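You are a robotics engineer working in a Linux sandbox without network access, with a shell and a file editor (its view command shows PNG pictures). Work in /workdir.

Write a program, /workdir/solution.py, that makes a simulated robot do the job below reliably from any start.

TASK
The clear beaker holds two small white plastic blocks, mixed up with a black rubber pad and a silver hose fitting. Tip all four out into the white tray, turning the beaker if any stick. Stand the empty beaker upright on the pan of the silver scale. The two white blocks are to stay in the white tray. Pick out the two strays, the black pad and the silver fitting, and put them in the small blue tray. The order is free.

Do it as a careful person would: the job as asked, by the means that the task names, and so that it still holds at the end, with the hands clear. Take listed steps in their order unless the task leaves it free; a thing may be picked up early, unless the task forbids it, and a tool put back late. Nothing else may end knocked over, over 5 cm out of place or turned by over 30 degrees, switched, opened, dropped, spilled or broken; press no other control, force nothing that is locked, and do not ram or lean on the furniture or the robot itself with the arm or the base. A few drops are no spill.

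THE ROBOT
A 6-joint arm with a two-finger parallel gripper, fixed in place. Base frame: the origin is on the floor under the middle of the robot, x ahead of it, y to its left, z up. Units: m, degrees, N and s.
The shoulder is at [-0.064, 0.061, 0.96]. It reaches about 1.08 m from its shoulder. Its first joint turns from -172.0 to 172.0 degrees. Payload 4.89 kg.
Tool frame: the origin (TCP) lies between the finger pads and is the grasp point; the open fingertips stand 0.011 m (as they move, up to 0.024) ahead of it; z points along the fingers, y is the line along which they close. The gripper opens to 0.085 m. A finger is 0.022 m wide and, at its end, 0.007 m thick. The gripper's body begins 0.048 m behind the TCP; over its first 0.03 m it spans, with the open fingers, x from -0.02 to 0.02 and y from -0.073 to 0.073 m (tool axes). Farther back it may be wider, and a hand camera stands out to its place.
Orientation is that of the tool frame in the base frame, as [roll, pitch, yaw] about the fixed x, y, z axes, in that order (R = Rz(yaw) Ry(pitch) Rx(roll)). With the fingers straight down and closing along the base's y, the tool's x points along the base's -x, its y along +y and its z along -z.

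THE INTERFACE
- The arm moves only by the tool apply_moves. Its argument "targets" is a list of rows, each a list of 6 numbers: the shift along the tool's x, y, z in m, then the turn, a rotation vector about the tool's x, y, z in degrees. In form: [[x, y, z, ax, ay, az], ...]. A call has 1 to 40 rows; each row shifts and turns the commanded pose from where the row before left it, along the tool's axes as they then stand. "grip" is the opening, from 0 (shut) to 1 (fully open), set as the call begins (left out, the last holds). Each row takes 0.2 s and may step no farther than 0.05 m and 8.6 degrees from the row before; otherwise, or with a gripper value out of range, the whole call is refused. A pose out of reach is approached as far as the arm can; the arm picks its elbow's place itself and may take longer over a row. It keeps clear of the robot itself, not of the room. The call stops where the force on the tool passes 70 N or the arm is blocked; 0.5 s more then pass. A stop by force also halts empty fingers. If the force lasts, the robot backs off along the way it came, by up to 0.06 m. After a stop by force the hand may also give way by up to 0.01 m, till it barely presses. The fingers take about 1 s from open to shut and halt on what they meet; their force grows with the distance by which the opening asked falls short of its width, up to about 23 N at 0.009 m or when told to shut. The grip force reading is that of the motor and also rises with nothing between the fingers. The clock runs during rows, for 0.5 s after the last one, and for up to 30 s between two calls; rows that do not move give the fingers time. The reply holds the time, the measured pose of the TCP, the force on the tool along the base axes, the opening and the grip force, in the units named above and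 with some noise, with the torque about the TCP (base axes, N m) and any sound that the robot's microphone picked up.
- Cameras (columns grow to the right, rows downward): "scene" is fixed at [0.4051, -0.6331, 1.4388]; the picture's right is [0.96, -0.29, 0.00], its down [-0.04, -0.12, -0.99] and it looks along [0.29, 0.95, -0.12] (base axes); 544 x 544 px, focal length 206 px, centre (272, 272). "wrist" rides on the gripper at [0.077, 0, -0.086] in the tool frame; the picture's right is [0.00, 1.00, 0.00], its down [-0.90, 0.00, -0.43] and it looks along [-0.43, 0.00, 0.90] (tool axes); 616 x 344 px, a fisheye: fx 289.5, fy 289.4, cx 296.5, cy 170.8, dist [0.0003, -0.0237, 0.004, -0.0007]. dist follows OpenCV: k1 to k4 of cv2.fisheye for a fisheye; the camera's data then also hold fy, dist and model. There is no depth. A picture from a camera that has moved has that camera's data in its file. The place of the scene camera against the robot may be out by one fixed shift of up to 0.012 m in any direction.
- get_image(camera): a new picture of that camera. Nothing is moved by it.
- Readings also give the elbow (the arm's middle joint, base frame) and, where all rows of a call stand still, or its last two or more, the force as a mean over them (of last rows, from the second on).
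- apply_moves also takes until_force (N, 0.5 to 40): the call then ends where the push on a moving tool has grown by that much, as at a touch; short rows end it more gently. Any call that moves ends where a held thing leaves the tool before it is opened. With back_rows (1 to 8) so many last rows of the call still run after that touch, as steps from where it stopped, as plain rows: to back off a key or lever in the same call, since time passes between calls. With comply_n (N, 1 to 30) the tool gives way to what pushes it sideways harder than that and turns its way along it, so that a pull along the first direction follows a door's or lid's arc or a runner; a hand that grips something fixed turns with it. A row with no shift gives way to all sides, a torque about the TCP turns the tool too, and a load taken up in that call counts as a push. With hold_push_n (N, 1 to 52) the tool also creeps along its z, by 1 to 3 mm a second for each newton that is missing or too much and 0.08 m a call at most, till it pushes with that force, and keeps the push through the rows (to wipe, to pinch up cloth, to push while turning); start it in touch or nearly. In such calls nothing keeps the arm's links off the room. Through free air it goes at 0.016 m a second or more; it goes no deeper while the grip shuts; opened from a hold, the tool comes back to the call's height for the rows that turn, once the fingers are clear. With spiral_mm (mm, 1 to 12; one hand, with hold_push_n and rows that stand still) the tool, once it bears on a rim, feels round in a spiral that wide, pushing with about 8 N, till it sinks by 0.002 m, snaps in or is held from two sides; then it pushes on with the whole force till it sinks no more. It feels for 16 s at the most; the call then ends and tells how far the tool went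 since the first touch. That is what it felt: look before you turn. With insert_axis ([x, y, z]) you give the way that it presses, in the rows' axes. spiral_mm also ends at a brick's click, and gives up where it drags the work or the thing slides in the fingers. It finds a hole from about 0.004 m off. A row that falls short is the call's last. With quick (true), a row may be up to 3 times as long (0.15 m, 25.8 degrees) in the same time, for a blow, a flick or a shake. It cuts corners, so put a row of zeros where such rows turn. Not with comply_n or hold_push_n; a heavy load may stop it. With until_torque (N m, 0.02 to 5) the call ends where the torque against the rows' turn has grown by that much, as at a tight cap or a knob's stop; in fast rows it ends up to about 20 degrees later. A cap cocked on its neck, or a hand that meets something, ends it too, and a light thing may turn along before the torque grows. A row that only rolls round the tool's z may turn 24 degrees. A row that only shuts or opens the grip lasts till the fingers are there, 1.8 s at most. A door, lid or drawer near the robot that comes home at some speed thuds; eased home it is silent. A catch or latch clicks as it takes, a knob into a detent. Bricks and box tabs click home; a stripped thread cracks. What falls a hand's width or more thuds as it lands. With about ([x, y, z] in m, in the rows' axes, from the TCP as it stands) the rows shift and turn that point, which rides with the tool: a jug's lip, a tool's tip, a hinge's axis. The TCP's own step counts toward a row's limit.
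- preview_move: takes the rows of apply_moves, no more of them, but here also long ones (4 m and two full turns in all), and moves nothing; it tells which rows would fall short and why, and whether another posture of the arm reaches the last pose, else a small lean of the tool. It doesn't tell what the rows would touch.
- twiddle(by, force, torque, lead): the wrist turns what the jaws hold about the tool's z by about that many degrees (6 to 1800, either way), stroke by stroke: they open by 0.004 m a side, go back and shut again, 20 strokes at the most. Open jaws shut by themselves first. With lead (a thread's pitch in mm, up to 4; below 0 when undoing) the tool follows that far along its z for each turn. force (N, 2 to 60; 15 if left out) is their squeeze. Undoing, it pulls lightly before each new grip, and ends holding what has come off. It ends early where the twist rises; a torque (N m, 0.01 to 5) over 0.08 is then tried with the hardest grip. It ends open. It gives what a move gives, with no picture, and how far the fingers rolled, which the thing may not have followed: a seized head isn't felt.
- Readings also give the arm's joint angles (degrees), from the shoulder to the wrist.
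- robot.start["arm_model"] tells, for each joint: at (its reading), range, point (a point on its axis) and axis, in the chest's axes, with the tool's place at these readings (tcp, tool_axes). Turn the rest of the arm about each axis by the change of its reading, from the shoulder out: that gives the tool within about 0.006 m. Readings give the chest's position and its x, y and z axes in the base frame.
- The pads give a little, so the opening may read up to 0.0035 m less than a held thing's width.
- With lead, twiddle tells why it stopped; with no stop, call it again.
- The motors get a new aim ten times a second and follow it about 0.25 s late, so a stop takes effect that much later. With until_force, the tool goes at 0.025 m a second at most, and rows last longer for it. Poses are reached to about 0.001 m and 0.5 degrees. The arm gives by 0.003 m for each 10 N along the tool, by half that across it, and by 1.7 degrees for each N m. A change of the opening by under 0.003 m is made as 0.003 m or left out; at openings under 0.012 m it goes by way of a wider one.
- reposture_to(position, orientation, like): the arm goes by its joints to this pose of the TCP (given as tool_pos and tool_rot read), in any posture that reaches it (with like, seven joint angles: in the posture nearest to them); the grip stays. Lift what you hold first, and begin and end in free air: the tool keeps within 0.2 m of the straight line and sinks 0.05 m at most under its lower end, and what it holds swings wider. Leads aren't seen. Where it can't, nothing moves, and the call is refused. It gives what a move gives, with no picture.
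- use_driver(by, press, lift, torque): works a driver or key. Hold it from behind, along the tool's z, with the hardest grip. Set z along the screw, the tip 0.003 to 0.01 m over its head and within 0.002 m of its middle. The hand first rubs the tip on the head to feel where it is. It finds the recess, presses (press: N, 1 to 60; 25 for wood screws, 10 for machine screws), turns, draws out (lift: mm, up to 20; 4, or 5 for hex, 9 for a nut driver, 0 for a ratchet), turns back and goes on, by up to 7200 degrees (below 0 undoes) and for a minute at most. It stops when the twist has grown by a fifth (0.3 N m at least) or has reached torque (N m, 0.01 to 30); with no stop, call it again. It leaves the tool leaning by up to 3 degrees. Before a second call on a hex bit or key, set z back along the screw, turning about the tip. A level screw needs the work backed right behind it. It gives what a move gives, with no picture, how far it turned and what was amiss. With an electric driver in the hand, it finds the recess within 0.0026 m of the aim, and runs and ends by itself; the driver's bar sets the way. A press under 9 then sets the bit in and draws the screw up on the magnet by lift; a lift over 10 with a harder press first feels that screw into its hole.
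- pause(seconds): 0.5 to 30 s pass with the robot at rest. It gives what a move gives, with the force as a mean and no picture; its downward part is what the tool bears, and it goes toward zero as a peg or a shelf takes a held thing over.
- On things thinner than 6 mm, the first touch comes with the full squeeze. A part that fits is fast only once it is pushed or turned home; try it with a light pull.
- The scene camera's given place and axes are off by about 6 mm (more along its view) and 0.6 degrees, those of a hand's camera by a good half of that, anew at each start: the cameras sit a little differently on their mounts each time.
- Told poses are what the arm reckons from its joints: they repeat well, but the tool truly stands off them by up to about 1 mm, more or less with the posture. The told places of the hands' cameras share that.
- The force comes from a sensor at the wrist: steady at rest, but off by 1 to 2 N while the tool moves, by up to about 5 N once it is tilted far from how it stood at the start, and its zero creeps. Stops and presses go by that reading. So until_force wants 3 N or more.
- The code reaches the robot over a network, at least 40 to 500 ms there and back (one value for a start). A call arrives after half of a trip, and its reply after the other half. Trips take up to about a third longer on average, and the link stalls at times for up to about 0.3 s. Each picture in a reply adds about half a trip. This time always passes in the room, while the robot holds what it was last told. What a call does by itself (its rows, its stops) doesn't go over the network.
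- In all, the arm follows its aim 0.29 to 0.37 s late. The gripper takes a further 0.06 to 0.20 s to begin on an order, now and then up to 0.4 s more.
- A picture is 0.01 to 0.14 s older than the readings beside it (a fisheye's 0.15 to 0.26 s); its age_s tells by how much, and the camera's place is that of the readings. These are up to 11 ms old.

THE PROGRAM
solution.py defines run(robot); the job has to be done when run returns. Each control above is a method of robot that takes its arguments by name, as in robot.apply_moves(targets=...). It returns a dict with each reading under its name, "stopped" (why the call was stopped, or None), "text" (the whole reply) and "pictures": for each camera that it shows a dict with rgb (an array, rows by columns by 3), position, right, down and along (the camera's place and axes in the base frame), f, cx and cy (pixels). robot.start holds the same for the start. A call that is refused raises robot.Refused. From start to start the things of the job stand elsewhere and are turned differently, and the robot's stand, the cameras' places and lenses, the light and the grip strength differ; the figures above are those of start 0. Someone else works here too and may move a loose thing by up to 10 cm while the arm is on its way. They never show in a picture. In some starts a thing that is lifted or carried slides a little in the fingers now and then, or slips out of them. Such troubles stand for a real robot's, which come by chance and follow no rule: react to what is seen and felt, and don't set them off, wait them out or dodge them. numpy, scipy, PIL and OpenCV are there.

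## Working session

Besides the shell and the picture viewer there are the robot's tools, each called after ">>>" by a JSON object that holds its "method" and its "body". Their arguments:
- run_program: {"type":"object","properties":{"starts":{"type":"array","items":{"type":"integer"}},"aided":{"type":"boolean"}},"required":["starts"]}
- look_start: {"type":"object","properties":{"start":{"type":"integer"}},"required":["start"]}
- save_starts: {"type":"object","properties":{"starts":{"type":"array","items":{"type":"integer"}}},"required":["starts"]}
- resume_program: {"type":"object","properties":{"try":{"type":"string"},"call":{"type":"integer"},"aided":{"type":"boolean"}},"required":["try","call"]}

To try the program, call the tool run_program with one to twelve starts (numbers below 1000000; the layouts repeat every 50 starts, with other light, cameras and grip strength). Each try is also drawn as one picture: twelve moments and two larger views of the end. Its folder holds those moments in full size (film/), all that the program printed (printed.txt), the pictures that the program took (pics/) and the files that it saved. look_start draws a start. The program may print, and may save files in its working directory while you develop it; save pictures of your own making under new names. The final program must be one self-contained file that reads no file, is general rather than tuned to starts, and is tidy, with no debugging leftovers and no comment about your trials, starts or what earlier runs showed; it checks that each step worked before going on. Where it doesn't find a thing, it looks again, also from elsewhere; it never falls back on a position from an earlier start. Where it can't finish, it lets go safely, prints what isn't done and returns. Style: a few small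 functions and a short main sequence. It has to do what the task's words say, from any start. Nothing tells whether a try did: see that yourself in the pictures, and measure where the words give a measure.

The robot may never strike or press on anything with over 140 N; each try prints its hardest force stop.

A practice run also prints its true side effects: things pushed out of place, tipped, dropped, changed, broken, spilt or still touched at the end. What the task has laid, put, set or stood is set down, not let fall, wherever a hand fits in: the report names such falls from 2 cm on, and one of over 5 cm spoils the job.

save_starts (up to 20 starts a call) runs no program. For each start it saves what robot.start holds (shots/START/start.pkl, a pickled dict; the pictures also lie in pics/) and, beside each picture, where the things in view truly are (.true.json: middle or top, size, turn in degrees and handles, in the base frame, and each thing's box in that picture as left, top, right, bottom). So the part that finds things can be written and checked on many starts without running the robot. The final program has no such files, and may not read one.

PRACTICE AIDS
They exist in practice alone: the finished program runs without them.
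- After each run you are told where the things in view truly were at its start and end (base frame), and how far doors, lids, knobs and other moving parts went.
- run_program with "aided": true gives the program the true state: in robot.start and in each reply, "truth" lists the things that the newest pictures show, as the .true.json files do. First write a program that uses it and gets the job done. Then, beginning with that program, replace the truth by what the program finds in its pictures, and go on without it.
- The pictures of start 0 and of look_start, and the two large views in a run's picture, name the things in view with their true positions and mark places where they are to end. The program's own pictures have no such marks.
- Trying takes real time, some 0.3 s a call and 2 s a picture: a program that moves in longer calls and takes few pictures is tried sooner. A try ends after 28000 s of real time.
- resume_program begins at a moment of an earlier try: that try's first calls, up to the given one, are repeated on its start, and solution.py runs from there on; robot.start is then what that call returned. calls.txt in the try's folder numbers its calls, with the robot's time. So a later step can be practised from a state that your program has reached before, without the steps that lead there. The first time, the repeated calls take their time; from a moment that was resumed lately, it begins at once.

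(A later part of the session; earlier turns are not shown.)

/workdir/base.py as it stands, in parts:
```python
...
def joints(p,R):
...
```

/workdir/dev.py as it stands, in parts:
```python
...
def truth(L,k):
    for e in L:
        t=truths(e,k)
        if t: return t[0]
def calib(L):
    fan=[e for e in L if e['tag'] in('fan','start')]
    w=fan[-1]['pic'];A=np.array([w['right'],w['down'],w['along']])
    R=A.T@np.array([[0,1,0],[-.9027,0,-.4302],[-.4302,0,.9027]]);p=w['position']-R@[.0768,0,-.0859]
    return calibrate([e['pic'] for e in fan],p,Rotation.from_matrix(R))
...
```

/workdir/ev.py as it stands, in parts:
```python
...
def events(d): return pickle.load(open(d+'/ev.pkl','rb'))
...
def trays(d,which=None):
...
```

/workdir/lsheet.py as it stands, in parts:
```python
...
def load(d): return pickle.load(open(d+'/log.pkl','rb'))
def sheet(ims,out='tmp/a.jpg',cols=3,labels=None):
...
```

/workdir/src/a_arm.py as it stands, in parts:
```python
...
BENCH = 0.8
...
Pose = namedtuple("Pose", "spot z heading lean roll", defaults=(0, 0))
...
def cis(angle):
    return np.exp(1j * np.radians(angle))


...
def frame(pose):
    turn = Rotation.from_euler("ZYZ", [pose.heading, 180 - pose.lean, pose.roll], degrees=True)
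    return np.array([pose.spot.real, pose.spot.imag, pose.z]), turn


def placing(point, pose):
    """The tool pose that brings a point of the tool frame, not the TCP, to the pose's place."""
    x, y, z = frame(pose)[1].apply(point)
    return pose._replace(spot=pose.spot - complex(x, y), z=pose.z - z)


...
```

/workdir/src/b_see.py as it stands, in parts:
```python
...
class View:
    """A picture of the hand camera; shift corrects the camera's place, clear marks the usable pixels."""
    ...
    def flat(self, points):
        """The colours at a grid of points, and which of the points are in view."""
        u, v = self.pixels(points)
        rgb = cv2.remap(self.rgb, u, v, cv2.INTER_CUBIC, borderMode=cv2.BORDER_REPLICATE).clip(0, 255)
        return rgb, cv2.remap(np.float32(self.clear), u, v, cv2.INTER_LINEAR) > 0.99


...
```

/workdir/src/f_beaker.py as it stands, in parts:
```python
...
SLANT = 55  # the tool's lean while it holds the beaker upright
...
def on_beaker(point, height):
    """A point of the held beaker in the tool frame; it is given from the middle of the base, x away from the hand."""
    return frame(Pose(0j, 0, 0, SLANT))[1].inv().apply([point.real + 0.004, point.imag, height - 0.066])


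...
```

```bash
cd /workdir && cat dev.py ev.py t_land.py t_drag.py t_survey2.py base.py; ls runs shots
```

```text
import glob,sys,time,pickle
for f in sorted(glob.glob('/workdir/src/[a-z]_*.py')): exec(compile(open(f).read(),f,'exec'))
from lsheet import *
np.set_printoptions(precision=1,suppress=True,linewidth=170)
NAMES={'beaker':'lab beaker','white tray':'weighing tray','blue tray':'spacer tray','scale':'bench scale pan','pad':'spare clamp pad','fitting':'hose fitting','block':'guide block'}
def truths(e,k):
    out=[]
    for t in e['truth']:
        if t['name']==NAMES[k] and (k=='scale' or 'centre' in t):
            p=t.get('centre',t.get('top'));s=complex(p[0],p[1])
            if k=='scale': s-=.017j*cis(t['yaw'])
            out.append((s,t['yaw'],p[2],t.get('tilt')))
    return out
def truth(L,k):
    for e in L:
        t=truths(e,k)
        if t: return t[0]
def calib(L):
    fan=[e for e in L if e['tag'] in('fan','start')]
    w=fan[-1]['pic'];A=np.array([w['right'],w['down'],w['along']])
    R=A.T@np.array([[0,1,0],[-.9027,0,-.4302],[-.4302,0,.9027]]);p=w['position']-R@[.0768,0,-.0859]
    return calibrate([e['pic'] for e in fan],p,Rotation.from_matrix(R))
def draw_parts(v,tray,parts,gs=(),cell=.0004,half=.08,z=.811):
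    n=int(half/cell);st=np.arange(-n,n+1)*cell
    S=tray.spot+(st[None]+1j*st[:,None])*cis(tray.yaw)
    im=np.ascontiguousarray(v.flat(np.dstack([S.real,S.imag,np.full(S.shape,z)]))[0].astype(np.uint8))
    def px(p):
        q=(np.atleast_1d(p)-tray.spot)/cis(tray.yaw)/cell;return np.int32(np.c_[q.real+n,q.imag+n].round())
    for p in parts:
        col={'fitting':(0,0,255),'pad':(255,0,0),'block':(0,160,0)}[p.shape.name]
        cv2.polylines(im,[cv2.convexHull(px(footprint(p)))],True,col,1)
        cv2.putText(im,f'{p.score:.2f}',tuple(int(x) for x in px(p.spot)[0]+[15,-15]),0,.4,col,1)
    for g in gs:
        for s in(-1,1):
            c=g.spot+cis(g.angle)*(s*(g.opening/2+np.array([0,.007,.007,0]))+.011j*np.array([1,1,-1,-1]))
            cv2.polylines(im,[px(c)],True,(200,0,200),1)
        cv2.putText(im,f'{g.merit*1000:.1f}',tuple(int(x) for x in px(g.spot)[0]+[-30,40]),0,.45,(200,0,200),1)
    return im
from dev import *
def events(d): return pickle.load(open(d+'/ev.pkl','rb'))
def F(x):
    sh=[s for s in FITTING+PAD+BLOCK+[BEAKER,WHITE_TRAY,BLUE_TRAY,SCALE] if s.name==x[4] and s.height==x[5]][0]
    return Found(*x[1:4],sh)
def isa(x,k): return isinstance(x,(list,tuple)) and len(x) and isinstance(x[0],str) and x[0]==k
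def story(d,full=False):
    E=events(d);L=load(d);print('==',d)
    for e in E:
        k=e['kind']
        if k=='move':
            if e['stopped'] or full and e['opt']: print(f"   #{e['n']} t{e['t']:.0f} {e['at']} {e['opt']} z{e['tool_pos'][2]:.4f} w{e['width']*1000:.1f} f{np.array(e['ft_force'])} {(e['stopped'] or '')[:60]}")
        elif k=='match':
            T=e['true'];o=e['out']
            if full or e.get('assisted'): print(f"   match {e['name']} pic{e['pic']} {'ASSIST' if e.get('assisted') else ''}",[(round(float(x[2]),2),round(abs(x[0]-T[0])*1000) if T else None) for x in o[:2]])
        elif k=='parts_in':
            print(f"  parts pic{e['pic']}",' '.join(f"{x[4]}{x[5]*1000:.0f}:{x[3]:.2f}" for x in e.get('out',[])))
        elif k!='calibrate':
            g=[f"merit{x[1]*1000:.1f} w{x[4]*1000:.0f} o{x[5]*1000:.0f}" for x in e['args'] if isa(x,'Grip')]
            print(' ',k,*g,e.get('out'))
def trays(d,which=None):
    E=events(d);L=load(d);cal=[e for e in E if e['kind']=='calibrate'][0]['out'];ims=[];lab=[]
    for i,e in enumerate(E):
        if e['kind']=='parts_in':
            nxt=[x for x in E[i+1:] if x['kind'] in('pick','drag_free','parts_in')][:1]
            gs=[Grip(*x[1:]) for n in nxt for x in n['args'] if isa(x,'Grip')]
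            tray=F([x for x in e['args'] if isa(x,'Found')][0])
            ims.append(draw_parts(View(L[e['pic']]['pic'],*cal),tray,[F(x) for x in e['out']],gs,cell=.0005))
            lab.append(f"{d.split('start')[-1]} p{e['pic']} "+(f"{nxt[0]['kind']} {nxt[0].get('out')}"[:22] if nxt and nxt[0]['kind']!='parts_in' else ''))
    return ims[:which],lab[:which]
if __name__=='__main__':
    ims=[];lab=[]
    for d in sys.argv[2:]:
        story(d,'f' in sys.argv[1])
        if 'p' in sys.argv[1]:
            a,b=trays(d);ims+=a;lab+=b
    if ims: sheet(ims,'tmp/a.jpg',5,lab)
from ev import *
for d in sys.argv[1:]:
    E=events(d);L=load(d)
    P=[e for e in E if e['kind']=='parts_in'][:1]
    if not P: continue
    e=L[P[0]['pic']];T=truths(e,'white tray')[0];tray=Found(T[0],T[1],1,WHITE_TRAY)
    m=[x for x in E if x['kind']=='move' and 'pour/slide_in_hand' in x['at']][-1]
    x=Rotation.from_euler('xyz',m['tool_rot'],degrees=True).apply([-1,0,0]);h=complex(x[0],x[1]);h/=abs(h)
    o=f"{d[5:]} dir{wrap(np.angle(h,deg=True)-T[1],180):.0f} "
    for k in('fitting','pad','block'):
        for t in truths(e,k):
            q=(t[0]-T[0])/h*1000;o+=f" {k[0]}({q.real:.0f},{q.imag:.0f})w{room_in(tray,np.array(t[0]))*1000:.0f}z{(t[2]-.804)*1000:.0f}"
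    parts=[F(x) for x in P[0]['out']];tr=F([x for x in P[0]['args'] if isa(x,'Found')][0])
    print(o,'merits',[round(max(g.merit for g in grips(p,parts,tr))*1000,1) for p in parts if p.shape.name!='block'] if grips.__code__.co_argcount==3 else '')
from ev import *
for d in sys.argv[1:]:
    E=events(d);L=load(d);pic=0
    for i,e in enumerate(E):
        if e['kind'] in('pick','drag_free') and truths(L[e['pic']],'white tray'):
            T=truths(L[e['pic']],'white tray')[0];tray=Found(T[0],T[1],1,WHITE_TRAY)
            m=[x for x in E[i:] if x['kind']=='move' and 'feel' in x['at']][0]
            R=Rotation.from_euler('xyz',m['tool_rot'],degrees=True);p=np.array(m['tool_pos'])
            c=p+R.apply([[x,y*(m['width']/2+.007),TIP] for x in(-.011,.011) for y in(-1,1)]);c=c[:,0]+1j*c[:,1]
            mid=p+R.apply([[x,y*(m['width']/2+.014),TIP] for x in(-.011,.011) for y in(-1,1)]);mid=mid[:,0]+1j*mid[:,1]
            nx=[l for l in L[e['pic']+1:] if truths(l,'white tray')]
            T2=truths(nx[0],'white tray')[0] if nx else T
            o=f"{d[5:]} {e['kind'][:4]} wall {room_in(tray,c).min()*1000:.1f}/{room_in(tray,mid).min()*1000:.1f} tipz {(p[2]-TIP-.804)*1000:.1f} traymoved {abs(T2[0]-T[0])*1000:.0f}"
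            if e['kind']=='drag_free' and nx:
                f=[x for x in e['args'] if isa(x,'Found')][0];nm=f[4];a=truths(L[e['pic']],nm);b=truths(nx[0],nm)
                m2=E[E.index(m)+1]
                w=np.array(m2['tool_pos'])-p;w=complex(w[0],w[1])
                o+=f" {nm}{f[5]*1000:.0f} way {abs(w)*1000:.0f} off-axis {wrap(np.angle(w,deg=True)-f[2]):.0f} moved {abs(b[0][0]-a[0][0])*1000 if a and b else -1:.0f}"
            if e['kind']=='drag_free' or room_in(tray,mid).min()<.006: print(o)
from dev import *
cv2.setNumThreads(1)
names=sys.argv[1].split(',')
for d in sys.argv[2:]:
    L=load(d);sh,clear=calib(L)
    views=[View(e['pic'],sh,clear) for e in L if e['tag']=='fan']
    o=f'{d[-7:]} ';t0=time.time()
    for shape in (BEAKER,WHITE_TRAY,BLUE_TRAY,SCALE):
        if shape.name[:2] not in names: continue
        c=match(views,shape,.06+0j,1.12,.003)
        T=truth(L,shape.name)[0]
        good=[(x.score,abs(x.spot-T)) for x in c if abs(x.spot-T)<.03]+[(0,0)];bad=[x for x in c if abs(x.spot-T)>=.03]
        o+=f'| {shape.name[:2]} e{good[0][1]*1000:.0f} s{good[0][0]:.2f} f{bad[0].score:.2f} r{abs(bad[0].spot-.06):.2f} '
    print(o,round(time.time()-t0),flush=True)
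import numpy as np, cv2, pickle
from scipy.spatial.transform import Rotation as Rot, Slerp
np.set_printoptions(precision=4,suppress=True,linewidth=150)
UP=np.array([0,0,1.])
SH=np.array([.06,0,.96])
def turn(axis,deg): return Rot.from_rotvec(np.asarray(axis,float)*np.radians(deg)).as_matrix()
def heading(deg): return np.array([np.cos(np.radians(deg)),np.sin(np.radians(deg)),0])
DOWN=np.diag([-1.,1,-1])
def axes(az,lean=0,roll=0):
    "tool leaning toward az by lean; camera behind/below for roll 0"
    return turn(UP,az)@turn([0,1,0],-lean)@DOWN@turn(UP,roll)
def joints(p,R):
    z=R[:,2];w=p-.242*z-SH
    rho=np.hypot(w[0],w[1])
    q1=np.arctan2(w[1],w[0])-np.arcsin(min(.134/rho,1))
    er=np.array([np.cos(q1),np.sin(q1),0]);et=np.cross(UP,er)
    n=np.cross(z,et);n/=np.linalg.norm(n)
    j=w-.1*n;r,h=j@er,j[2]
    c=(r*r+h*h-.425**2-.392**2)/(2*.425*.392)
    q3=np.arccos(np.clip(c,-1,1))
    q2=np.arctan2(r,h)-np.arctan2(.392*np.sin(q3),.425+.392*np.cos(q3))
    q4=q2+q3+np.arctan2(n[2],n@er)
    q5=np.arccos(z@et)
    q6=np.arctan2(np.cross(-n,R[:,0])@z,-n@R[:,0])
    return np.degrees([q1,q2,q3,q4,q5,q6]),SH+j
class Arm:
    def __init__(s,robot):
        s.robot=robot;s.take(robot.start);s.n=0
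    def take(s,r):
        s.r=r;s.p=np.array(r['tool_pos']);s.R=Rot.from_euler('xyz',r['tool_rot'],degrees=True).as_matrix();return r
    def rows(s,poses,step=.045,ang=8):
        p,R=s.p,s.R;out=[]
        for P,Q in poses:
            rv=Rot.from_matrix(R.T@Q).as_rotvec(degrees=True)
            n=int(max(np.linalg.norm(P-p)/step,np.linalg.norm(rv)/ang))+1
            d=(P-p)/n
            for i in range(n):
                out.append([*(R.T@d),*(rv/n)]);R=R@Rot.from_rotvec(rv/n,degrees=True).as_matrix()
            p=P
        return [[float(x) for x in r] for r in out]
    def go(s,*poses,step=.045,ang=8,**kw):
        rows=s.rows(poses,step,ang)
        for i in range(0,len(rows),40):
            r=s.take(s.robot.apply_moves(targets=rows[i:i+40],**kw))
            if r['stopped']: print('STOP',r['stopped']);break
        return r
    def grip(s,g):
        return s.take(s.robot.apply_moves(targets=[[0]*6],grip=g))
    def look(s,tag,cam='wrist'):
        r=s.robot.get_image(camera=cam)
        s.n+=1
        return r
runs:
002_start1
004_start1
005_start20
006_start0
006_start13
006_start16
006_start2
006_start20
006_start22
006_start3
006_start4
007_start0
007_start20
008_start1
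008_start13
008_start16
008_start22
008_start24
008_start30
008_start36
008_start5
008_start7
008_start9

shots:
0
1
10
11
12
13
14
15
16
17
18
19
2
20
21
22
23
24
25
26
27
28
29
3
30
31
32
33
34
35
36
37
38
39
4
5
6
7
8
9
```

```bash
cd /workdir && cat lsheet.py && python - <<'E'
from ev import *
import glob
ims=[];lab=[]
for d in sorted(glob.glob('runs/00[78]_*')):
    try:
        a,b=trays(d,1);ims+=a;lab+=b
    except Exception as e: print(d,e)
sheet(ims,'tmp/a.jpg',4,lab)
E
python t_land.py runs/008_*
```

```text
import sys,pickle,glob,cv2,numpy as np
def load(d): return pickle.load(open(d+'/log.pkl','rb'))
def sheet(ims,out='tmp/a.jpg',cols=3,labels=None):
    h=max(i.shape[0] for i in ims);w=max(i.shape[1] for i in ims)
    W=np.zeros((h*((len(ims)+cols-1)//cols),w*cols,3),np.uint8)
    for k,im in enumerate(ims):
        if im.ndim==2: im=np.dstack([im]*3)
        im=np.ascontiguousarray(im.clip(0,255).astype(np.uint8))
        if labels: cv2.putText(im,str(labels[k]),(2,12),0,.45,(255,255,0),1)
        W[h*(k//cols):h*(k//cols)+im.shape[0],w*(k%cols):w*(k%cols)+im.shape[1]]=im
    cv2.imwrite(out,W[...,::-1],[cv2.IMWRITE_JPEG_QUALITY,90])
def pick(d,tag,n=0): return [e for e in load(d) if e['tag']==tag][n]
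008_start1 dir51  f(60,-17)w15z7 p(54,9)w8z15 b(30,-30)w24z8 b(50,-31)w10z5 merits 
008_start13 dir-57  f(56,16)w18z7 p(35,-19)w16z5 b(49,-16)w6z9 b(22,26)w32z9 merits 
008_start16 dir-24  f(47,-26)w13z7 p(-37,-11)w27z5 b(10,-36)w19z8 b(0,-11)w46z5 merits 
008_start24 dir-67  f(19,46)w16z7 p(13,5)w46z15 b(42,2)w18z5 b(3,-40)w30z5 merits 
008_start30 dir-84  f(-35,17)w19z7 p(9,-3)w47z5 b(27,26)w32z5 b(36,9)w21z9 merits 
008_start36 dir55  f(6,56)w19z7 p(4,-4)w55z15 b(-24,8)w41z8 b(35,11)w21z5 merits 
008_start5 dir-51  f(51,17)w21z7 p(51,-13)w8z15 b(33,-17)w20z5 b(14,28)w36z5 merits 
008_start7 dir-66  f(37,-6)w19z7 p(34,41)w15z5 b(22,-20)w27z8 b(-1,-56)w15z9 merits 
008_start9 dir-46  f(-7,36)w26z7 p(-10,-8)w53z5 b(33,14)w33z9 b(32,-28)w13z5 merits 
```

View /workdir/tmp/a.jpg

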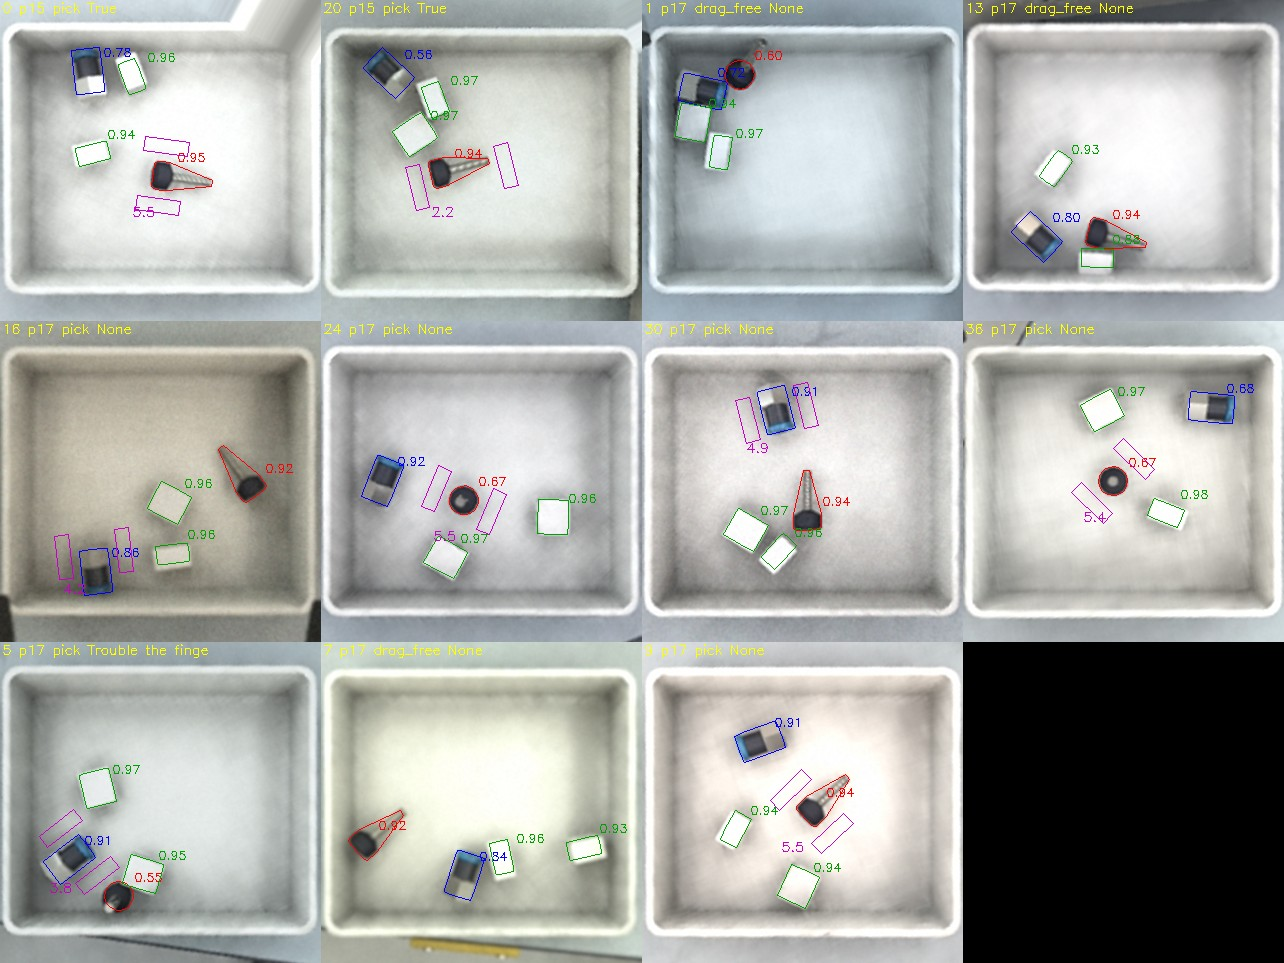

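```bash
cd /workdir && cat > t_head.py <<'E'
from dev import *
from base import joints
def tipped(spot,heading,tilt,z=.03):
    return placing(on_beaker(0.035, 0.095), Pose(spot-.03*cis(heading), BENCH + z, heading, SLANT - tilt))
for r in (.45,.52,.6,.68,.76,.83,.9):
    o=f'r{r:.2f} '
    for off in range(-180,181,15):
        J=[]
        for t in (55,80,100,120,135,150):
            p,R=frame(tipped(.06+r+0j,off,t,.03 if t>60 else .15));q,_=joints(p,R.as_matrix());J.append(q)
        J=np.array(J)
        def code(J):
            if J[:,2].min()<15: return 'R'
            if J[:,2].max()>155: return 'E'
            if J[:,4].min()<30 or J[:,4].max()>150: return 'S'
            if abs(J[:,5]).max()>170 or abs(np.diff(J[:,5])).max()>100: return '6'
            return '.'
        o+=' '+code(J[:5])+code(J)+'  '
    print(o)
print('      '+''.join(f'{o:<5d}' for o in range(-180,181,15)))
E
python t_head.py; python - <<'E'
import json,glob
t=json.load(open(glob.glob('/workdir/shots/0/pics/*scene*.true.json')[0]))
t=t if isinstance(t,list) else t.get('things',t)
for x in t: print({k:v for k,v in x.items() if k not in('box',)})
E
```

```text
r0.45  66   .S   SS   SS   SS   ..   ..   ..   ..   ..   ..   ..   ..   ..   ..   ..   ..   SS   SS   SS   SS   .6   66   66   66  
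r0.52  66   .6   SS   SS   SS   SS   ..   ..   ..   ..   ..   ..   ..   ..   ..   ..   ..   SS   SS   SS   SS   .6   66   66   66  
r0.60  66   66   SS   SS   SS   SS   ..   ..   ..   ..   ..   .R   .R   .R   ..   ..   ..   SS   SS   SS   SS   .6   66   66   66  
r0.68  66   66   .6   SS   SS   SS   SS   ..   .R   RR   RR   RR   RR   RR   RR   RR   .R   SS   SS   SS   SS   .6   66   66   66  
r0.76  66   66   .6   SS   SS   SS   SS   .R   RR   RR   RR   RR   RR   RR   RR   RR   RR   SR   SR   SS   SS   .6   66   66   66  
r0.83  RR   RR   RR   RR   SR   SR   SR   RR   RR   RR   RR   RR   RR   RR   RR   RR   RR   RR   SR   SR   SS   RR   RR   RR   RR  
r0.90  RR   RR   RR   RR   RR   RR   RR   RR   RR   RR   RR   RR   RR   RR   RR   RR   RR   RR   RR   RR   RR   RR   RR   RR   RR  
      -180 -165 -150 -135 -120 -105 -90  -75  -60  -45  -30  -15  0    15   30   45   60   75   90   105  120  135  150  165  180  
{'name': 'lab beaker', 'centre': [0.37, 0.375, 0.847], 'size': [0.075, 0.071, 0.095], 'yaw': 14.0, 'tilt': 0, 'foot_top_z': [0.8, 0.895]}
{'name': 'weighing tray', 'centre': [0.636, 0.187, 0.817], 'size': [0.14, 0.12, 0.035], 'yaw': -90.0, 'tilt': 0, 'foot_top_z': [0.8, 0.835]}
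{'name': 'bench scale pan', 'top': [0.528, 0.57, 0.818], 'size': [0.146, 0.14], 'yaw': -45.0}
{'name': 'weighing tray', 'top': [0.636, 0.187, 0.804], 'size': [0.128, 0.108], 'yaw': -90.0}
{'name': 'spacer tray', 'centre': [0.871, -0.007, 0.807], 'size': [0.06, 0.1, 0.015], 'yaw': -43.0, 'tilt': 0, 'foot_top_z': [0.8, 0.815]}
{'name': 'parts bin', 'centre': [-0.092, 0.785, 1.093], 'size': [0.152, 0.23, 0.125], 'yaw': 135.0, 'tilt': 0, 'foot_top_z': [1.031, 1.156]}
```

```bash
cd /workdir && python - <<'E'
from ev import *
ims=[];lab=[]
for d in ['runs/008_start1','runs/008_start22','runs/008_start16','runs/008_start7','runs/008_start30','runs/008_start5']:
    L=load(d);sh,clear=calib(L)
    views=[View(e['pic'],sh,clear) for e in L if e['tag']=='fan']
    st=np.arange(-1.0,1.0,.004);X,Y=np.meshgrid(-st[::-1]*-1,st)
    x=np.arange(1.15,-.25,-.0035);y=np.arange(.7,-1.1,-.0035)
    Y,X=np.meshgrid(y,x);P=np.dstack([X,Y,np.full(X.shape,.81)])
    S=0;W=1e-9
    for v in views:
        rgb,seen=v.flat(P);w=seen/np.sum((P-v.origin)**2,-1)**12;S=S+rgb*w[...,None];W=W+w
    ims.append(S/W[...,None]);lab.append(d[-7:])
sheet(ims,'tmp/a.jpg',3,lab)
E
```

```text
(no output)
```

View /workdir/tmp/a.jpg

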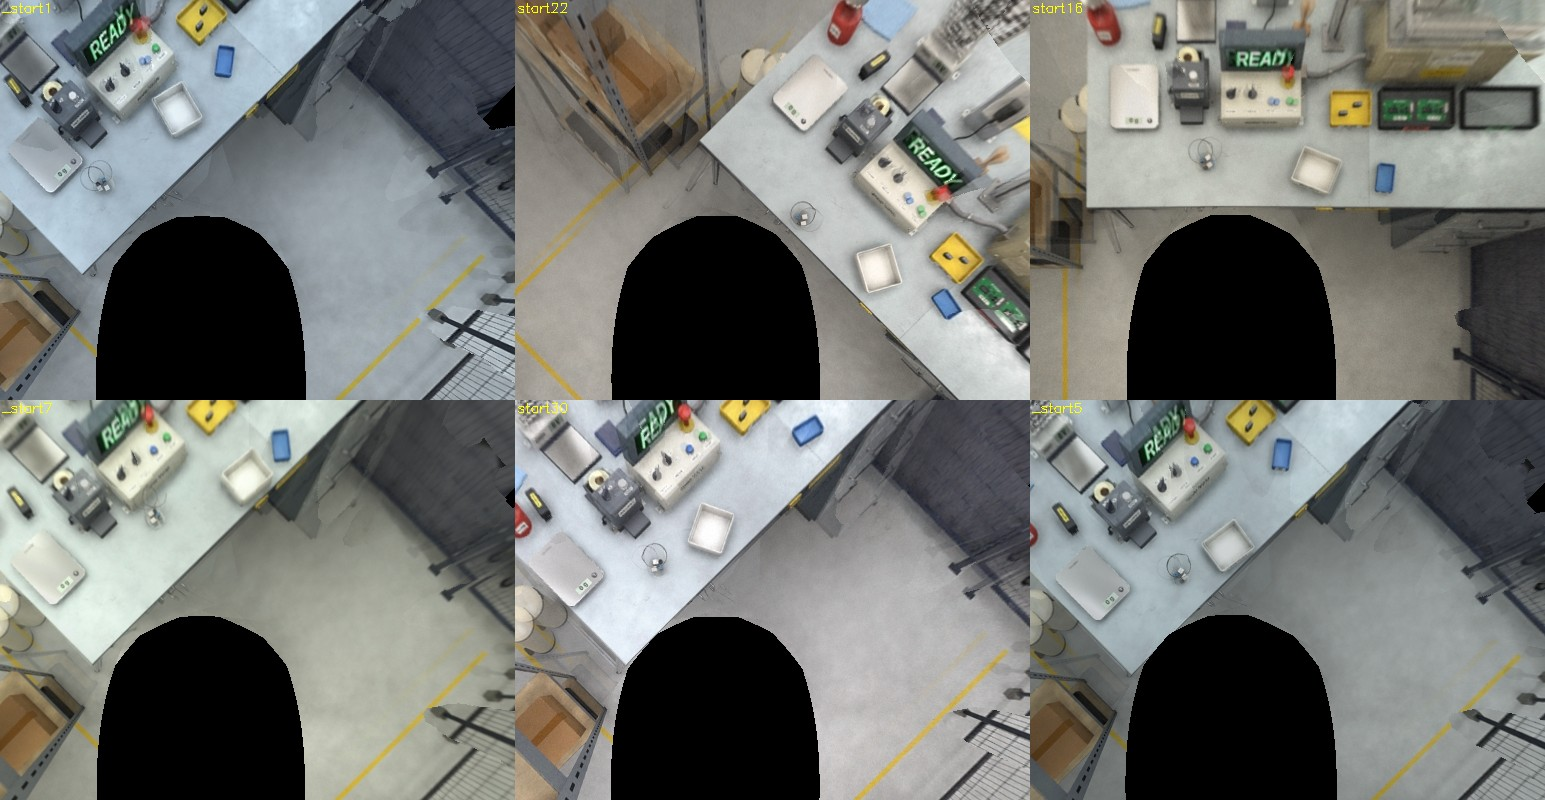

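```bash
cd /workdir && python - <<'E'
from ev import *
from base import joints
import glob
for d in sorted(glob.glob('runs/008_*')):
    E=events(d);L=load(d);T=truth(L,'white tray');S=truth(L,'scale')
    M=[e for e in E if e['kind']=='move' and e['at'] in('persist/pour/go/follow',)]
    print(d[9:],f"r{abs(T[0]-.06):.2f} az{np.angle(T[0]-.06,deg=True):.0f} bench{S[1]:.0f}")
    for m in M[:4] if '22' in d else M[2:3]:
        R=Rotation.from_euler('xyz',m['tool_rot'],degrees=True).as_matrix()
        print('   ',m['n'],np.array(m['joint angles']),joints(np.array(m['tool_pos']),R)[0],f"lean{np.degrees(np.arccos(-R[2,2])):.0f}",m['text'][:100])
E
python -c "
import pickle;s=pickle.load(open('/workdir/shots/0/start.pkl','rb'));print(s['arm_model'])"
```

```text
start1 r0.70 az7 bench-45
    53 [-23.4  44.4   0.   84.7  77.9  18.8  37.1] [-23.4024  44.3595  84.7346  77.9113  18.7066  37.0821] lean78 
start13 r0.78 az11 bench-45
    53 [-16.8  51.9   0.   70.7  78.2  17.   44.6] [-16.8087  51.8619  70.78    78.2035  16.9271  44.4842] lean78 
start16 r0.57 az-31 bench-90
    54 [-67.8  32.1   0.  106.   78.5  24.4  28.3] [-67.7626  32.0756 105.9878  78.5275  24.4207  28.2797] lean78 
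start22 r0.58 az-75 bench-135
    52 [-103.    22.3    0.   111.   120.5   46.6   71.5] [-103.054    22.3168  111.0367  120.5608   46.5826   71.5177] lean45 
    53 [-108.1   28.6    0.   111.   110.4   33.5   56.2] [-108.0833   28.5765  110.9742  110.3827   33.4847   56.1539] lean61 
    54 [-111.    33.4    0.   104.    77.5   24.2   27.8] [-111.0222   33.4182  103.9368   77.3499   24.1453   27.7354] lean78 
    55 [-111.3   33.9    0.   103.1   72.9   23.2   23.9] [-111.3178   33.9398  103.1038   72.8966   23.2198   23.9167] lean80 
start24 r0.63 az15 bench-45
    53 [-18.7  37.8   0.   96.3  78.2  21.3  32.1] [-18.6475  37.8057  96.2952  78.4054  21.2723  32.2595] lean78 
start30 r0.63 az1 bench-45
    54 [-32.   37.5   0.   96.8  78.2  21.8  31.9] [-31.9489  37.528   96.7051  78.0349  21.756   31.8524] lean78 
start36 r0.80 az-4 bench-45
    53 [-30.6  54.4   0.   66.1  78.   16.2  46.5] [-30.6039  54.4227  66.0072  77.7113  16.1597  46.2957] lean78 
start5 r0.57 az1 bench-45
    53 [-35.8  32.5   0.  105.4  77.8  24.2  27.4] [-35.7739  32.4675 105.5168  77.9337  24.1784  27.5606] lean78 
start7 r0.83 az-11 bench-45
    53 [-36.4  58.2   0.   58.9  76.7  15.6  48.6] [-36.4356  58.1671  58.9078  76.6524  15.7156  48.5391] lean78 
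start9 r0.81 az-4 bench-45
    53 [-30.1  55.9   0.   63.3  78.9  15.9  48.7] [-30.0858  55.8845  63.4003  79.1989  15.901   48.8952] lean78 
{'at': [63.72, -3.17, 0.0, 85.16, 81.98, 89.97, 63.73], 'range': [[-170.0, 170.0], [-95.0, 112.0], [0.0, 0.0], [2.0, 164.0], [-66.0, 273.0], [-170.0, 170.0], [-175.0, 175.0]], 'point': [[0.06, 0.0, 0.0], [-0.0637, 0.0611, 0.0], [-0.0637, 0.0611, 0.0], [0.0433, -0.018, 0.4244], [0.2152, 0.3301, 0.479], [0.1013, 0.3863, 0.479], [0.1455, 0.476, 0.3789]], 'axis': [[0.0, 0.0, 1.0], [-0.8966, 0.4427, 0.0], [0.0, 0.0, 0.0], [-0.8966, 0.4427, 0.0], [0.8966, -0.4427, 0.0], [-0.4427, -0.8966, 0.0003], [-0.0005, 0.0, -1.0]], 'slides': [False, False, False, False, False, False, False], 'tcp': [0.1455, 0.476, 0.2369], 'tool_axes': [[-1.0, 0.0001, 0.0005], [0.0001, 1.0, 0.0], [-0.0005, 0.0, -1.0]]}
```

```bash
cd /workdir && cat tab.py; python tab.py | head -45
```

```text
import pickle,json,numpy as np
q=np.sqrt(.5)
others={}
for s in range(40):
    d=pickle.load(open(f'shots/{s}/start.pkl','rb'))
    th={}
    for c in ('scene','wrist'):
        for t in json.load(open(f'shots/{s}/pics/000_{c}.true.json'))['things']:
            k=t['name']+('_top' if 'top' in t else '')
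            th[k]=t
    o=f"{s:2d} tool {np.round(d['tool_pos'],2)} "
    for k in ('lab beaker','weighing tray','spacer tray','bench scale pan_top'):
        if k in th:
            t=th.pop(k); p=t.get('centre',t.get('top'))
            o+=f"| {k[:6]} u{q*(p[0]-p[1]):6.3f} v{q*(p[0]+p[1]):6.3f} z{p[2]:.3f} y{t['yaw']:5.0f} r{np.hypot(p[0]-.06,p[1]):.2f}"
    print(o)
    for k,t in th.items(): others.setdefault(k,[]).append((s,t))
for k,v in others.items():
    print(k,len(v),v[0], v[-1][1].get('size'))
 0 tool [0.15 0.48 1.2 ] | lab be u-0.004 v 0.527 z0.847 y   14 r0.49| weighi u 0.317 v 0.582 z0.817 y  -90 r0.61| spacer u 0.621 v 0.611 z0.807 y  -43 r0.81| bench  u-0.030 v 0.776 z0.818 y  -45 r0.74
 1 tool [ 0.52 -0.16  1.14] | lab be u 0.115 v 0.594 z0.847 y   27 r0.56| weighi u 0.478 v 0.593 z0.817 y   31 r0.70| spacer u 0.722 v 0.606 z0.807 y  -98 r0.88| bench  u 0.043 v 0.828 z0.818 y  -45 r0.79
 2 tool [ 0.55 -0.1   1.16] | lab be u 0.103 v 0.613 z0.847 y  -36 r0.57| weighi u 0.485 v 0.672 z0.817 y   53 r0.77| spacer u 0.682 v 0.580 z0.807 y -164 r0.84| bench  u-0.030 v 0.823 z0.818 y  -45 r0.78
 3 tool [0.52 0.21 1.12] | lab be u 0.235 v 0.500 z0.847 y  -81 r0.50| weighi u 0.533 v 0.540 z0.817 y   34 r0.70| spacer u 0.936 v 0.510 z0.807 y -131 r1.01| bench  u 0.070 v 0.747 z0.818 y  -45 r0.71
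 4 tool [0.34 0.45 1.19] | lab be u 0.203 v 0.462 z0.847 y  -36 r0.45| weighi u 0.687 v 0.502 z0.817 y   98 r0.79| spacer u 0.933 v 0.471 z0.807 y  -27 r0.99| bench  u 0.098 v 0.828 z0.818 y  -45 r0.79
 5 tool [0.54 0.16 1.18] | lab be u 0.259 v 0.508 z0.847 y  141 r0.51| weighi u 0.443 v 0.454 z0.817 y  127 r0.57| spacer u 0.809 v 0.554 z0.807 y   83 r0.92| bench  u 0.020 v 0.717 z0.818 y  -45 r0.67
 6 tool [0.43 0.19 1.17] | lab be u 0.088 v 0.528 z0.847 y   44 r0.49| weighi u 0.291 v 0.503 z0.817 y  157 r0.52| spacer u 0.598 v 0.488 z0.807 y  -76 r0.71| bench  u-0.030 v 0.773 z0.818 y  -45 r0.73
 7 tool [0.31 0.36 1.21] | lab be u 0.409 v 0.639 z0.847 y  -50 r0.70| weighi u 0.728 v 0.504 z0.817 y  -51 r0.83| spacer u 0.903 v 0.506 z0.807 y  -83 r0.98| bench  u 0.020 v 0.793 z0.818 y  -45 r0.75
 8 tool [0.49 0.02 1.21] | lab be u 0.116 v 0.496 z0.847 y  -56 r0.46| weighi u 0.378 v 0.516 z0.817 y   63 r0.58| spacer u 0.850 v 0.462 z0.807 y -149 r0.91| bench  u-0.030 v 0.783 z0.818 y  -45 r0.74
 9 tool [ 0.57 -0.15  1.11] | lab be u 0.478 v 0.588 z0.847 y  -22 r0.70| weighi u 0.658 v 0.573 z0.817 y  -63 r0.81| spacer u 0.837 v 0.504 z0.807 y  -90 r0.92| bench  u 0.095 v 0.828 z0.818 y  -45 r0.79
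10 tool [0.44 0.21 1.14] | lab be u 0.091 v 0.494 z0.847 y -170 r0.45| weighi u 0.535 v 0.471 z0.817 y  -80 r0.65| spacer u 0.809 v 0.549 z0.807 y -176 r0.92| bench  u 0.014 v 0.778 z0.818 y  -45 r0.74
11 tool [ 0.55 -0.12  1.16] | lab be u 0.398 v 0.579 z0.847 y  175 r0.64| weighi u 0.576 v 0.509 z0.817 y   28 r0.71| spacer u 0.913 v 0.541 z0.807 y -120 r1.00| bench  u 0.020 v 0.812 z0.818 y  -45 r0.77
12 tool [0.27 0.44 1.21] | lab be u 0.163 v 0.599 z0.847 y  -23 r0.57| weighi u 0.472 v 0.530 z0.817 y  -63 r0.65| spacer u 0.779 v 0.558 z0.807 y  155 r0.90| bench  u-0.059 v 0.778 z0.818 y  -45 r0.74
13 tool [0.52 0.2  1.11] | lab be u 0.510 v 0.549 z0.847 y -120 r0.69| weighi u 0.480 v 0.682 z0.817 y  -39 r0.78| spacer u 0.912 v 0.588 z0.807 y -114 r1.03| bench  u 0.049 v 0.878 z0.818 y  -45 r0.84
14 tool [0.52 0.38 1.11] | lab be u 0.207 v 0.598 z0.847 y  -45 r0.58| weighi u 0.520 v 0.595 z0.817 y   82 r0.73| spacer u 0.927 v 0.510 z0.807 y  -44 r1.00| bench  u 0.020 v 0.767 z0.818 y  -45 r0.72
15 tool [0.27 0.49 1.17] | lab be u 0.272 v 0.564 z0.847 y -142 r0.57| weighi u 0.427 v 0.530 z0.817 y -150 r0.62| spacer u 0.719 v 0.663 z0.807 y   49 r0.92| bench  u-0.028 v 0.828 z0.818 y  -45 r0.79
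16 tool [ 0.41 -0.39  1.16] | lab be u 0.356 v 0.476 z0.847 y  123 r0.53| weighi u 0.597 v 0.178 z0.817 y   68 r0.57| spacer u 0.757 v-0.011 z0.807 y   84 r0.72| bench  u 0.349 v 0.822 z0.818 y  -90 r0.84
17 tool [ 0.56 -0.14  1.14] | lab be u 0.156 v 0.499 z0.847 y -160 r0.47| weighi u 0.361 v 0.506 z0.817 y  -71 r0.56| spacer u 0.858 v 0.556 z0.807 y  -41 r0.96| bench  u 0.001 v 0.828 z0.818 y  -45 r0.79
18 tool [0.55 0.11 1.13] | lab be u 0.272 v 0.512 z0.847 y   62 r0.52| weighi u 0.540 v 0.500 z0.817 y   24 r0.68| spacer u 0.594 v 0.670 z0.807 y   54 r0.84| bench  u 0.012 v 0.828 z0.818 y  -45 r0.79
19 tool [0.3  0.44 1.2 ] | lab be u 0.146 v 0.469 z0.847 y  121 r0.44| weighi u 0.617 v 0.507 z0.817 y  -55 r0.74| spacer u 0.689 v 0.669 z0.807 y -141 r0.90| bench  u 0.070 v 0.788 z0.818 y  -45 r0.75
20 tool [0.42 0.21 1.14] | lab be u 0.021 v 0.416 z0.847 y  110 r0.37| weighi u 0.550 v 0.577 z0.817 y -140 r0.74| spacer u 0.599 v 0.422 z0.807 y -163 r0.67| bench  u-0.030 v 0.722 z0.818 y  -45 r0.68
21 tool [0.41 0.24 1.22] | lab be u 0.278 v 0.486 z0.847 y   75 r0.50| weighi u 0.615 v 0.585 z0.817 y  -97 r0.79| spacer u 0.802 v 0.621 z0.807 y   45 r0.95| bench  u 0.115 v 0.828 z0.818 y  -45 r0.79
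22 tool [ 0.32 -0.42  1.11] | lab be u 0.484 v 0.057 z0.847 y  101 r0.44| weighi u 0.545 v-0.250 z0.817 y -163 r0.58| spacer u 0.634 v-0.513 z0.807 y  125 r0.81| bench  u 0.828 v 0.349 z0.818 y -135 r0.84
23 tool [0.48 0.28 1.21] | lab be u 0.337 v 0.620 z0.847 y   22 r0.65| weighi u 0.525 v 0.640 z0.817 y  -53 r0.77| spacer u 0.732 v 0.660 z0.807 y  -16 r0.93| bench  u 0.070 v 0.795 z0.818 y  -45 r0.75
24 tool [0.36 0.36 1.19] | lab be u 0.106 v 0.668 z0.847 y   70 r0.63| weighi u 0.362 v 0.588 z0.817 y  -23 r0.63| spacer u 0.582 v 0.699 z0.807 y   66 r0.85| bench  u-0.230 v 0.849 z0.818 y  -45 r0.85
25 tool [ 0.55 -0.11  1.18] | lab be u 0.194 v 0.550 z0.847 y -160 r0.53| weighi u 0.446 v 0.613 z0.817 y   70 r0.70| spacer u 0.669 v 0.662 z0.807 y -102 r0.88| bench  u 0.021 v 0.910 z0.818 y  -45 r0.87
26 tool [0.42 0.27 1.2 ] | lab be u 0.098 v 0.533 z0.847 y  -65 r0.49| weighi u 0.468 v 0.682 z0.817 y  -47 r0.77| spacer u 0.762 v 0.656 z0.807 y  176 r0.95| bench  u 0.018 v 0.878 z0.818 y  -45 r0.84
27 tool [0.51 0.29 1.15] | lab be u 0.351 v 0.491 z0.847 y  -90 r0.54| weighi u 0.513 v 0.519 z0.817 y  -75 r0.67| spacer u 0.783 v 0.543 z0.807 y -109 r0.89| bench  u 0.014 v 0.778 z0.818 y  -45 r0.74
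28 tool [0.45 0.23 1.19] | lab be u 0.315 v 0.668 z0.847 y  -98 r0.68| weighi u 0.525 v 0.577 z0.817 y -148 r0.72| spacer u 0.745 v 0.530 z0.807 y   63 r0.86| bench  u-0.030 v 0.823 z0.818 y  -45 r0.78
29 tool [0.37 0.24 1.15] | lab be u 0.364 v 0.452 z0.847 y  -65 r0.52| weighi u 0.587 v 0.519 z0.817 y  -76 r0.72| spacer u 0.845 v 0.540 z0.807 y   66 r0.94| bench  u 0.092 v 0.778 z0.818 y  -45 r0.74
30 tool [ 0.51 -0.1   1.18] | lab be u 0.260 v 0.544 z0.847 y  -81 r0.55| weighi u 0.479 v 0.496 z0.817 y  -19 r0.63| spacer u 0.969 v 0.507 z0.807 y -148 r1.04| bench  u 0.029 v 0.779 z0.818 y  -45 r0.74
31 tool [ 0.63 -0.12  1.12] | lab be u 0.325 v 0.579 z0.847 y  -72 r0.61| weighi u 0.485 v 0.470 z0.817 y -132 r0.62| spacer u 0.758 v 0.488 z0.807 y   53 r0.84| bench  u 0.027 v 0.778 z0.818 y  -45 r0.74
32 tool [ 0.55 -0.09  1.19] | lab be u 0.271 v 0.476 z0.847 y -131 r0.49| weighi u 0.424 v 0.493 z0.817 y  -62 r0.59| spacer u 0.704 v 0.560 z0.807 y  -15 r0.84| bench  u-0.110 v 0.828 z0.818 y  -45 r0.80
33 tool [0.32 0.44 1.12] | lab be u 0.101 v 0.571 z0.847 y  -21 r0.53| weighi u 0.487 v 0.575 z0.817 y   71 r0.69| spacer u 0.679 v 0.687 z0.807 y   16 r0.91| bench  u 0.020 v 0.795 z0.818 y  -45 r0.75
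34 tool [0.35 0.32 1.18] | lab be u 0.397 v 0.556 z0.847 y  145 r0.62| weighi u 0.576 v 0.526 z0.817 y -121 r0.72| spacer u 0.782 v 0.612 z0.807 y   87 r0.93| bench  u 0.070 v 0.764 z0.818 y  -45 r0.72
35 tool [ 0.53 -0.14  1.21] | lab be u 0.322 v 0.503 z0.847 y  -51 r0.54| weighi u 0.479 v 0.563 z0.817 y  -45 r0.68| spacer u 0.898 v 0.511 z0.807 y  -44 r0.98| bench  u-0.006 v 0.828 z0.818 y  -45 r0.79
36 tool [ 0.5  -0.14  1.19] | lab be u 0.187 v 0.588 z0.847 y -174 r0.56| weighi u 0.643 v 0.563 z0.817 y -164 r0.80| spacer u 0.822 v 0.658 z0.807 y   22 r0.99| bench  u 0.068 v 0.878 z0.818 y  -45 r0.84
37 tool [0.51 0.26 1.11] | lab be u 0.269 v 0.468 z0.847 y   70 r0.48| weighi u 0.543 v 0.624 z0.817 y  -38 r0.77| spacer u 0.920 v 0.544 z0.807 y -154 r1.01| bench  u 0.006 v 0.828 z0.818 y  -45 r0.79
38 tool [ 0.58 -0.03  1.2 ] | lab be u 0.160 v 0.519 z0.847 y   97 r0.49| weighi u 0.357 v 0.593 z0.817 y   -9 r0.63| spacer u 0.593 v 0.592 z0.807 y  -57 r0.78| bench  u-0.071 v 0.828 z0.818 y  -45 r0.79
39 tool [0.37 0.24 1.17] | lab be u 0.250 v 0.658 z0.847 y  111 r0.65| weighi u 0.472 v 0.618 z0.817 y  -79 r0.72| spacer u 0.635 v 0.675 z0.807 y   -7 r0.87| bench  u 0.070 v 0.795 z0.818 y  -45 r0.75
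weighing tray_top 40 (0, {'name': 'weighing tray', 'top': [0.636, 0.187, 0.804], 'size': [0.128, 0.108], 'yaw': -90.0}) [0.128, 0.108]
parts bin 3 (0, {'name': 'parts bin', 'centre': [-0.092, 0.785, 1.093], 'size': [0.152, 0.23, 0.125], 'yaw': 135.0, 'tilt': 0, 'foot_top_z': [1.031, 1.156], 'box': [473, -111, 604, 76]}) [0.152, 0.23, 0.125]
guide block 12 (1, {'name': 'guide block', 'centre': [0.494, 0.329, 0.809], 'size': [0.018, 0.016, 0.01], 'yaw': 27.0, 'tilt': 0, 'foot_top_z': [0.804, 0.814]}) [0.018, 0.016, 0.01]
spare clamp pad 6 (3, {'name': 'spare clamp pad', 'centre': [0.539, 0.175, 0.819], 'size': [0.014, 0.014, 0.03], 'yaw': -81.0, 'tilt': 0, 'foot_top_z': [0.804, 0.834], 'box': [269, 108, 279, 119]}) [0.014, 0.014, 0.03]
hose fitting 11 (3, {'name': 'hose fitting', 'centre': [0.514, 0.172, 0.815], 'size': [0.016, 0.014, 0.023], 'yaw': -81.0, 'tilt': 0, 'foot_top_z': [0.804, 0.827], 'box': [265, 90, 277, 103]}) [0.016, 0.014, 0.023]
```

```bash
cd /workdir && ls runs/008_start22 runs/008_start22/film; sed -n 48,70p runs/008_start22/calls.txt | cut -c1-250; cat runs/008_start22/printed.txt | tail -20 | cut -c1-200; python - <<'E'
from ev import *
for m in events('runs/008_start22'):
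    if m['kind']=='move' and m['n']>=52: print(m['n'],m['t'],m['at'],m['rows'],np.round(m['tool_pos'],3).tolist(),m['joint angles'],m['ft_force'],m['text'][:200])
E
```

```text
runs/008_start22:
calls.txt
ev.pkl
film
film.png
log.pkl
pics
printed.txt
solution.py

runs/008_start22/film:
00_0s.png
01_13s.png
02_18s.png
03_29s.png
04_42s.png
05_72s.png
06_89s.png
07_102s.png
08_110s.png
09_126s.png
10_139s.png
11_154s.png
48 120.6 s get_image
49 125.6 s apply_moves
50 126.6 s apply_moves
51 126.9 s get_image
52 130.5 s apply_moves
53 139.3 s apply_moves
54 148.2 s apply_moves
55 150.1 s apply_moves
56 151.8 s apply_moves
57 153.1 s apply_moves
58 154.3 s apply_moves
the arm fell short
Not done: the arm fell short
Traceback (most recent call last):
  File "solution.py", line 780, in run
    try: _run(_Robot(robot))
         ~~~~^^^^^^^^^^^^^^^
  File "solution.py", line 724, in run
    arm.go(raised(arm.pose, 0.1))
    ~~~~~~^^^^^^^^^^^^^^^^^^^^^^^
  File "solution.py", line 112, in go
    raise Trouble(self.reading["stopped"] or "the arm fell short")
<run_path>.Trouble: the arm fell short
52 130.5 persist/pour/go/follow 13 [0.238, -0.56, 0.89] [-103.0, 22.3, 0.0, 111.0, 120.5, 46.6, 71.5] [1.5, -0.5, 0.4] 
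53 139.3 persist/pour/go/follow 40 [0.23, -0.56, 0.87] [-108.1, 28.6, 0.0, 111.0, 110.4, 33.5, 56.2] [1.5, -0.5, 1.1] 
54 148.2 persist/pour/go/follow 40 [0.225, -0.56, 0.89] [-111.0, 33.4, 0.0, 104.0, 77.5, 24.2, 27.8] [1.6, -0.1, 0.9] 
55 150.1 persist/pour/go/follow 5 [0.224, -0.56, 0.894] [-111.3, 33.9, 0.0, 103.1, 72.9, 23.2, 23.9] [1.5, 0.1, 1.0] 
56 151.8 persist/pour/go/follow 15 [0.227, -0.56, 0.927] [-110.4, 27.7, 0.0, 104.7, 81.3, 26.0, 36.0] [1.1, -0.2, 0.3] 
57 153.1 persist/let_go/go/follow 2 [0.227, -0.56, 0.927] [-110.4, 27.7, 0.0, 104.7, 81.2, 26.0, 35.9] [0.9, -0.4, 0.3] 
58 154.3 go/follow 4 [0.227, -0.56, 0.927] [-110.4, 27.7, 0.0, 104.7, 81.2, 26.0, 35.9] [0.9, -0.3, 0.3] 
```

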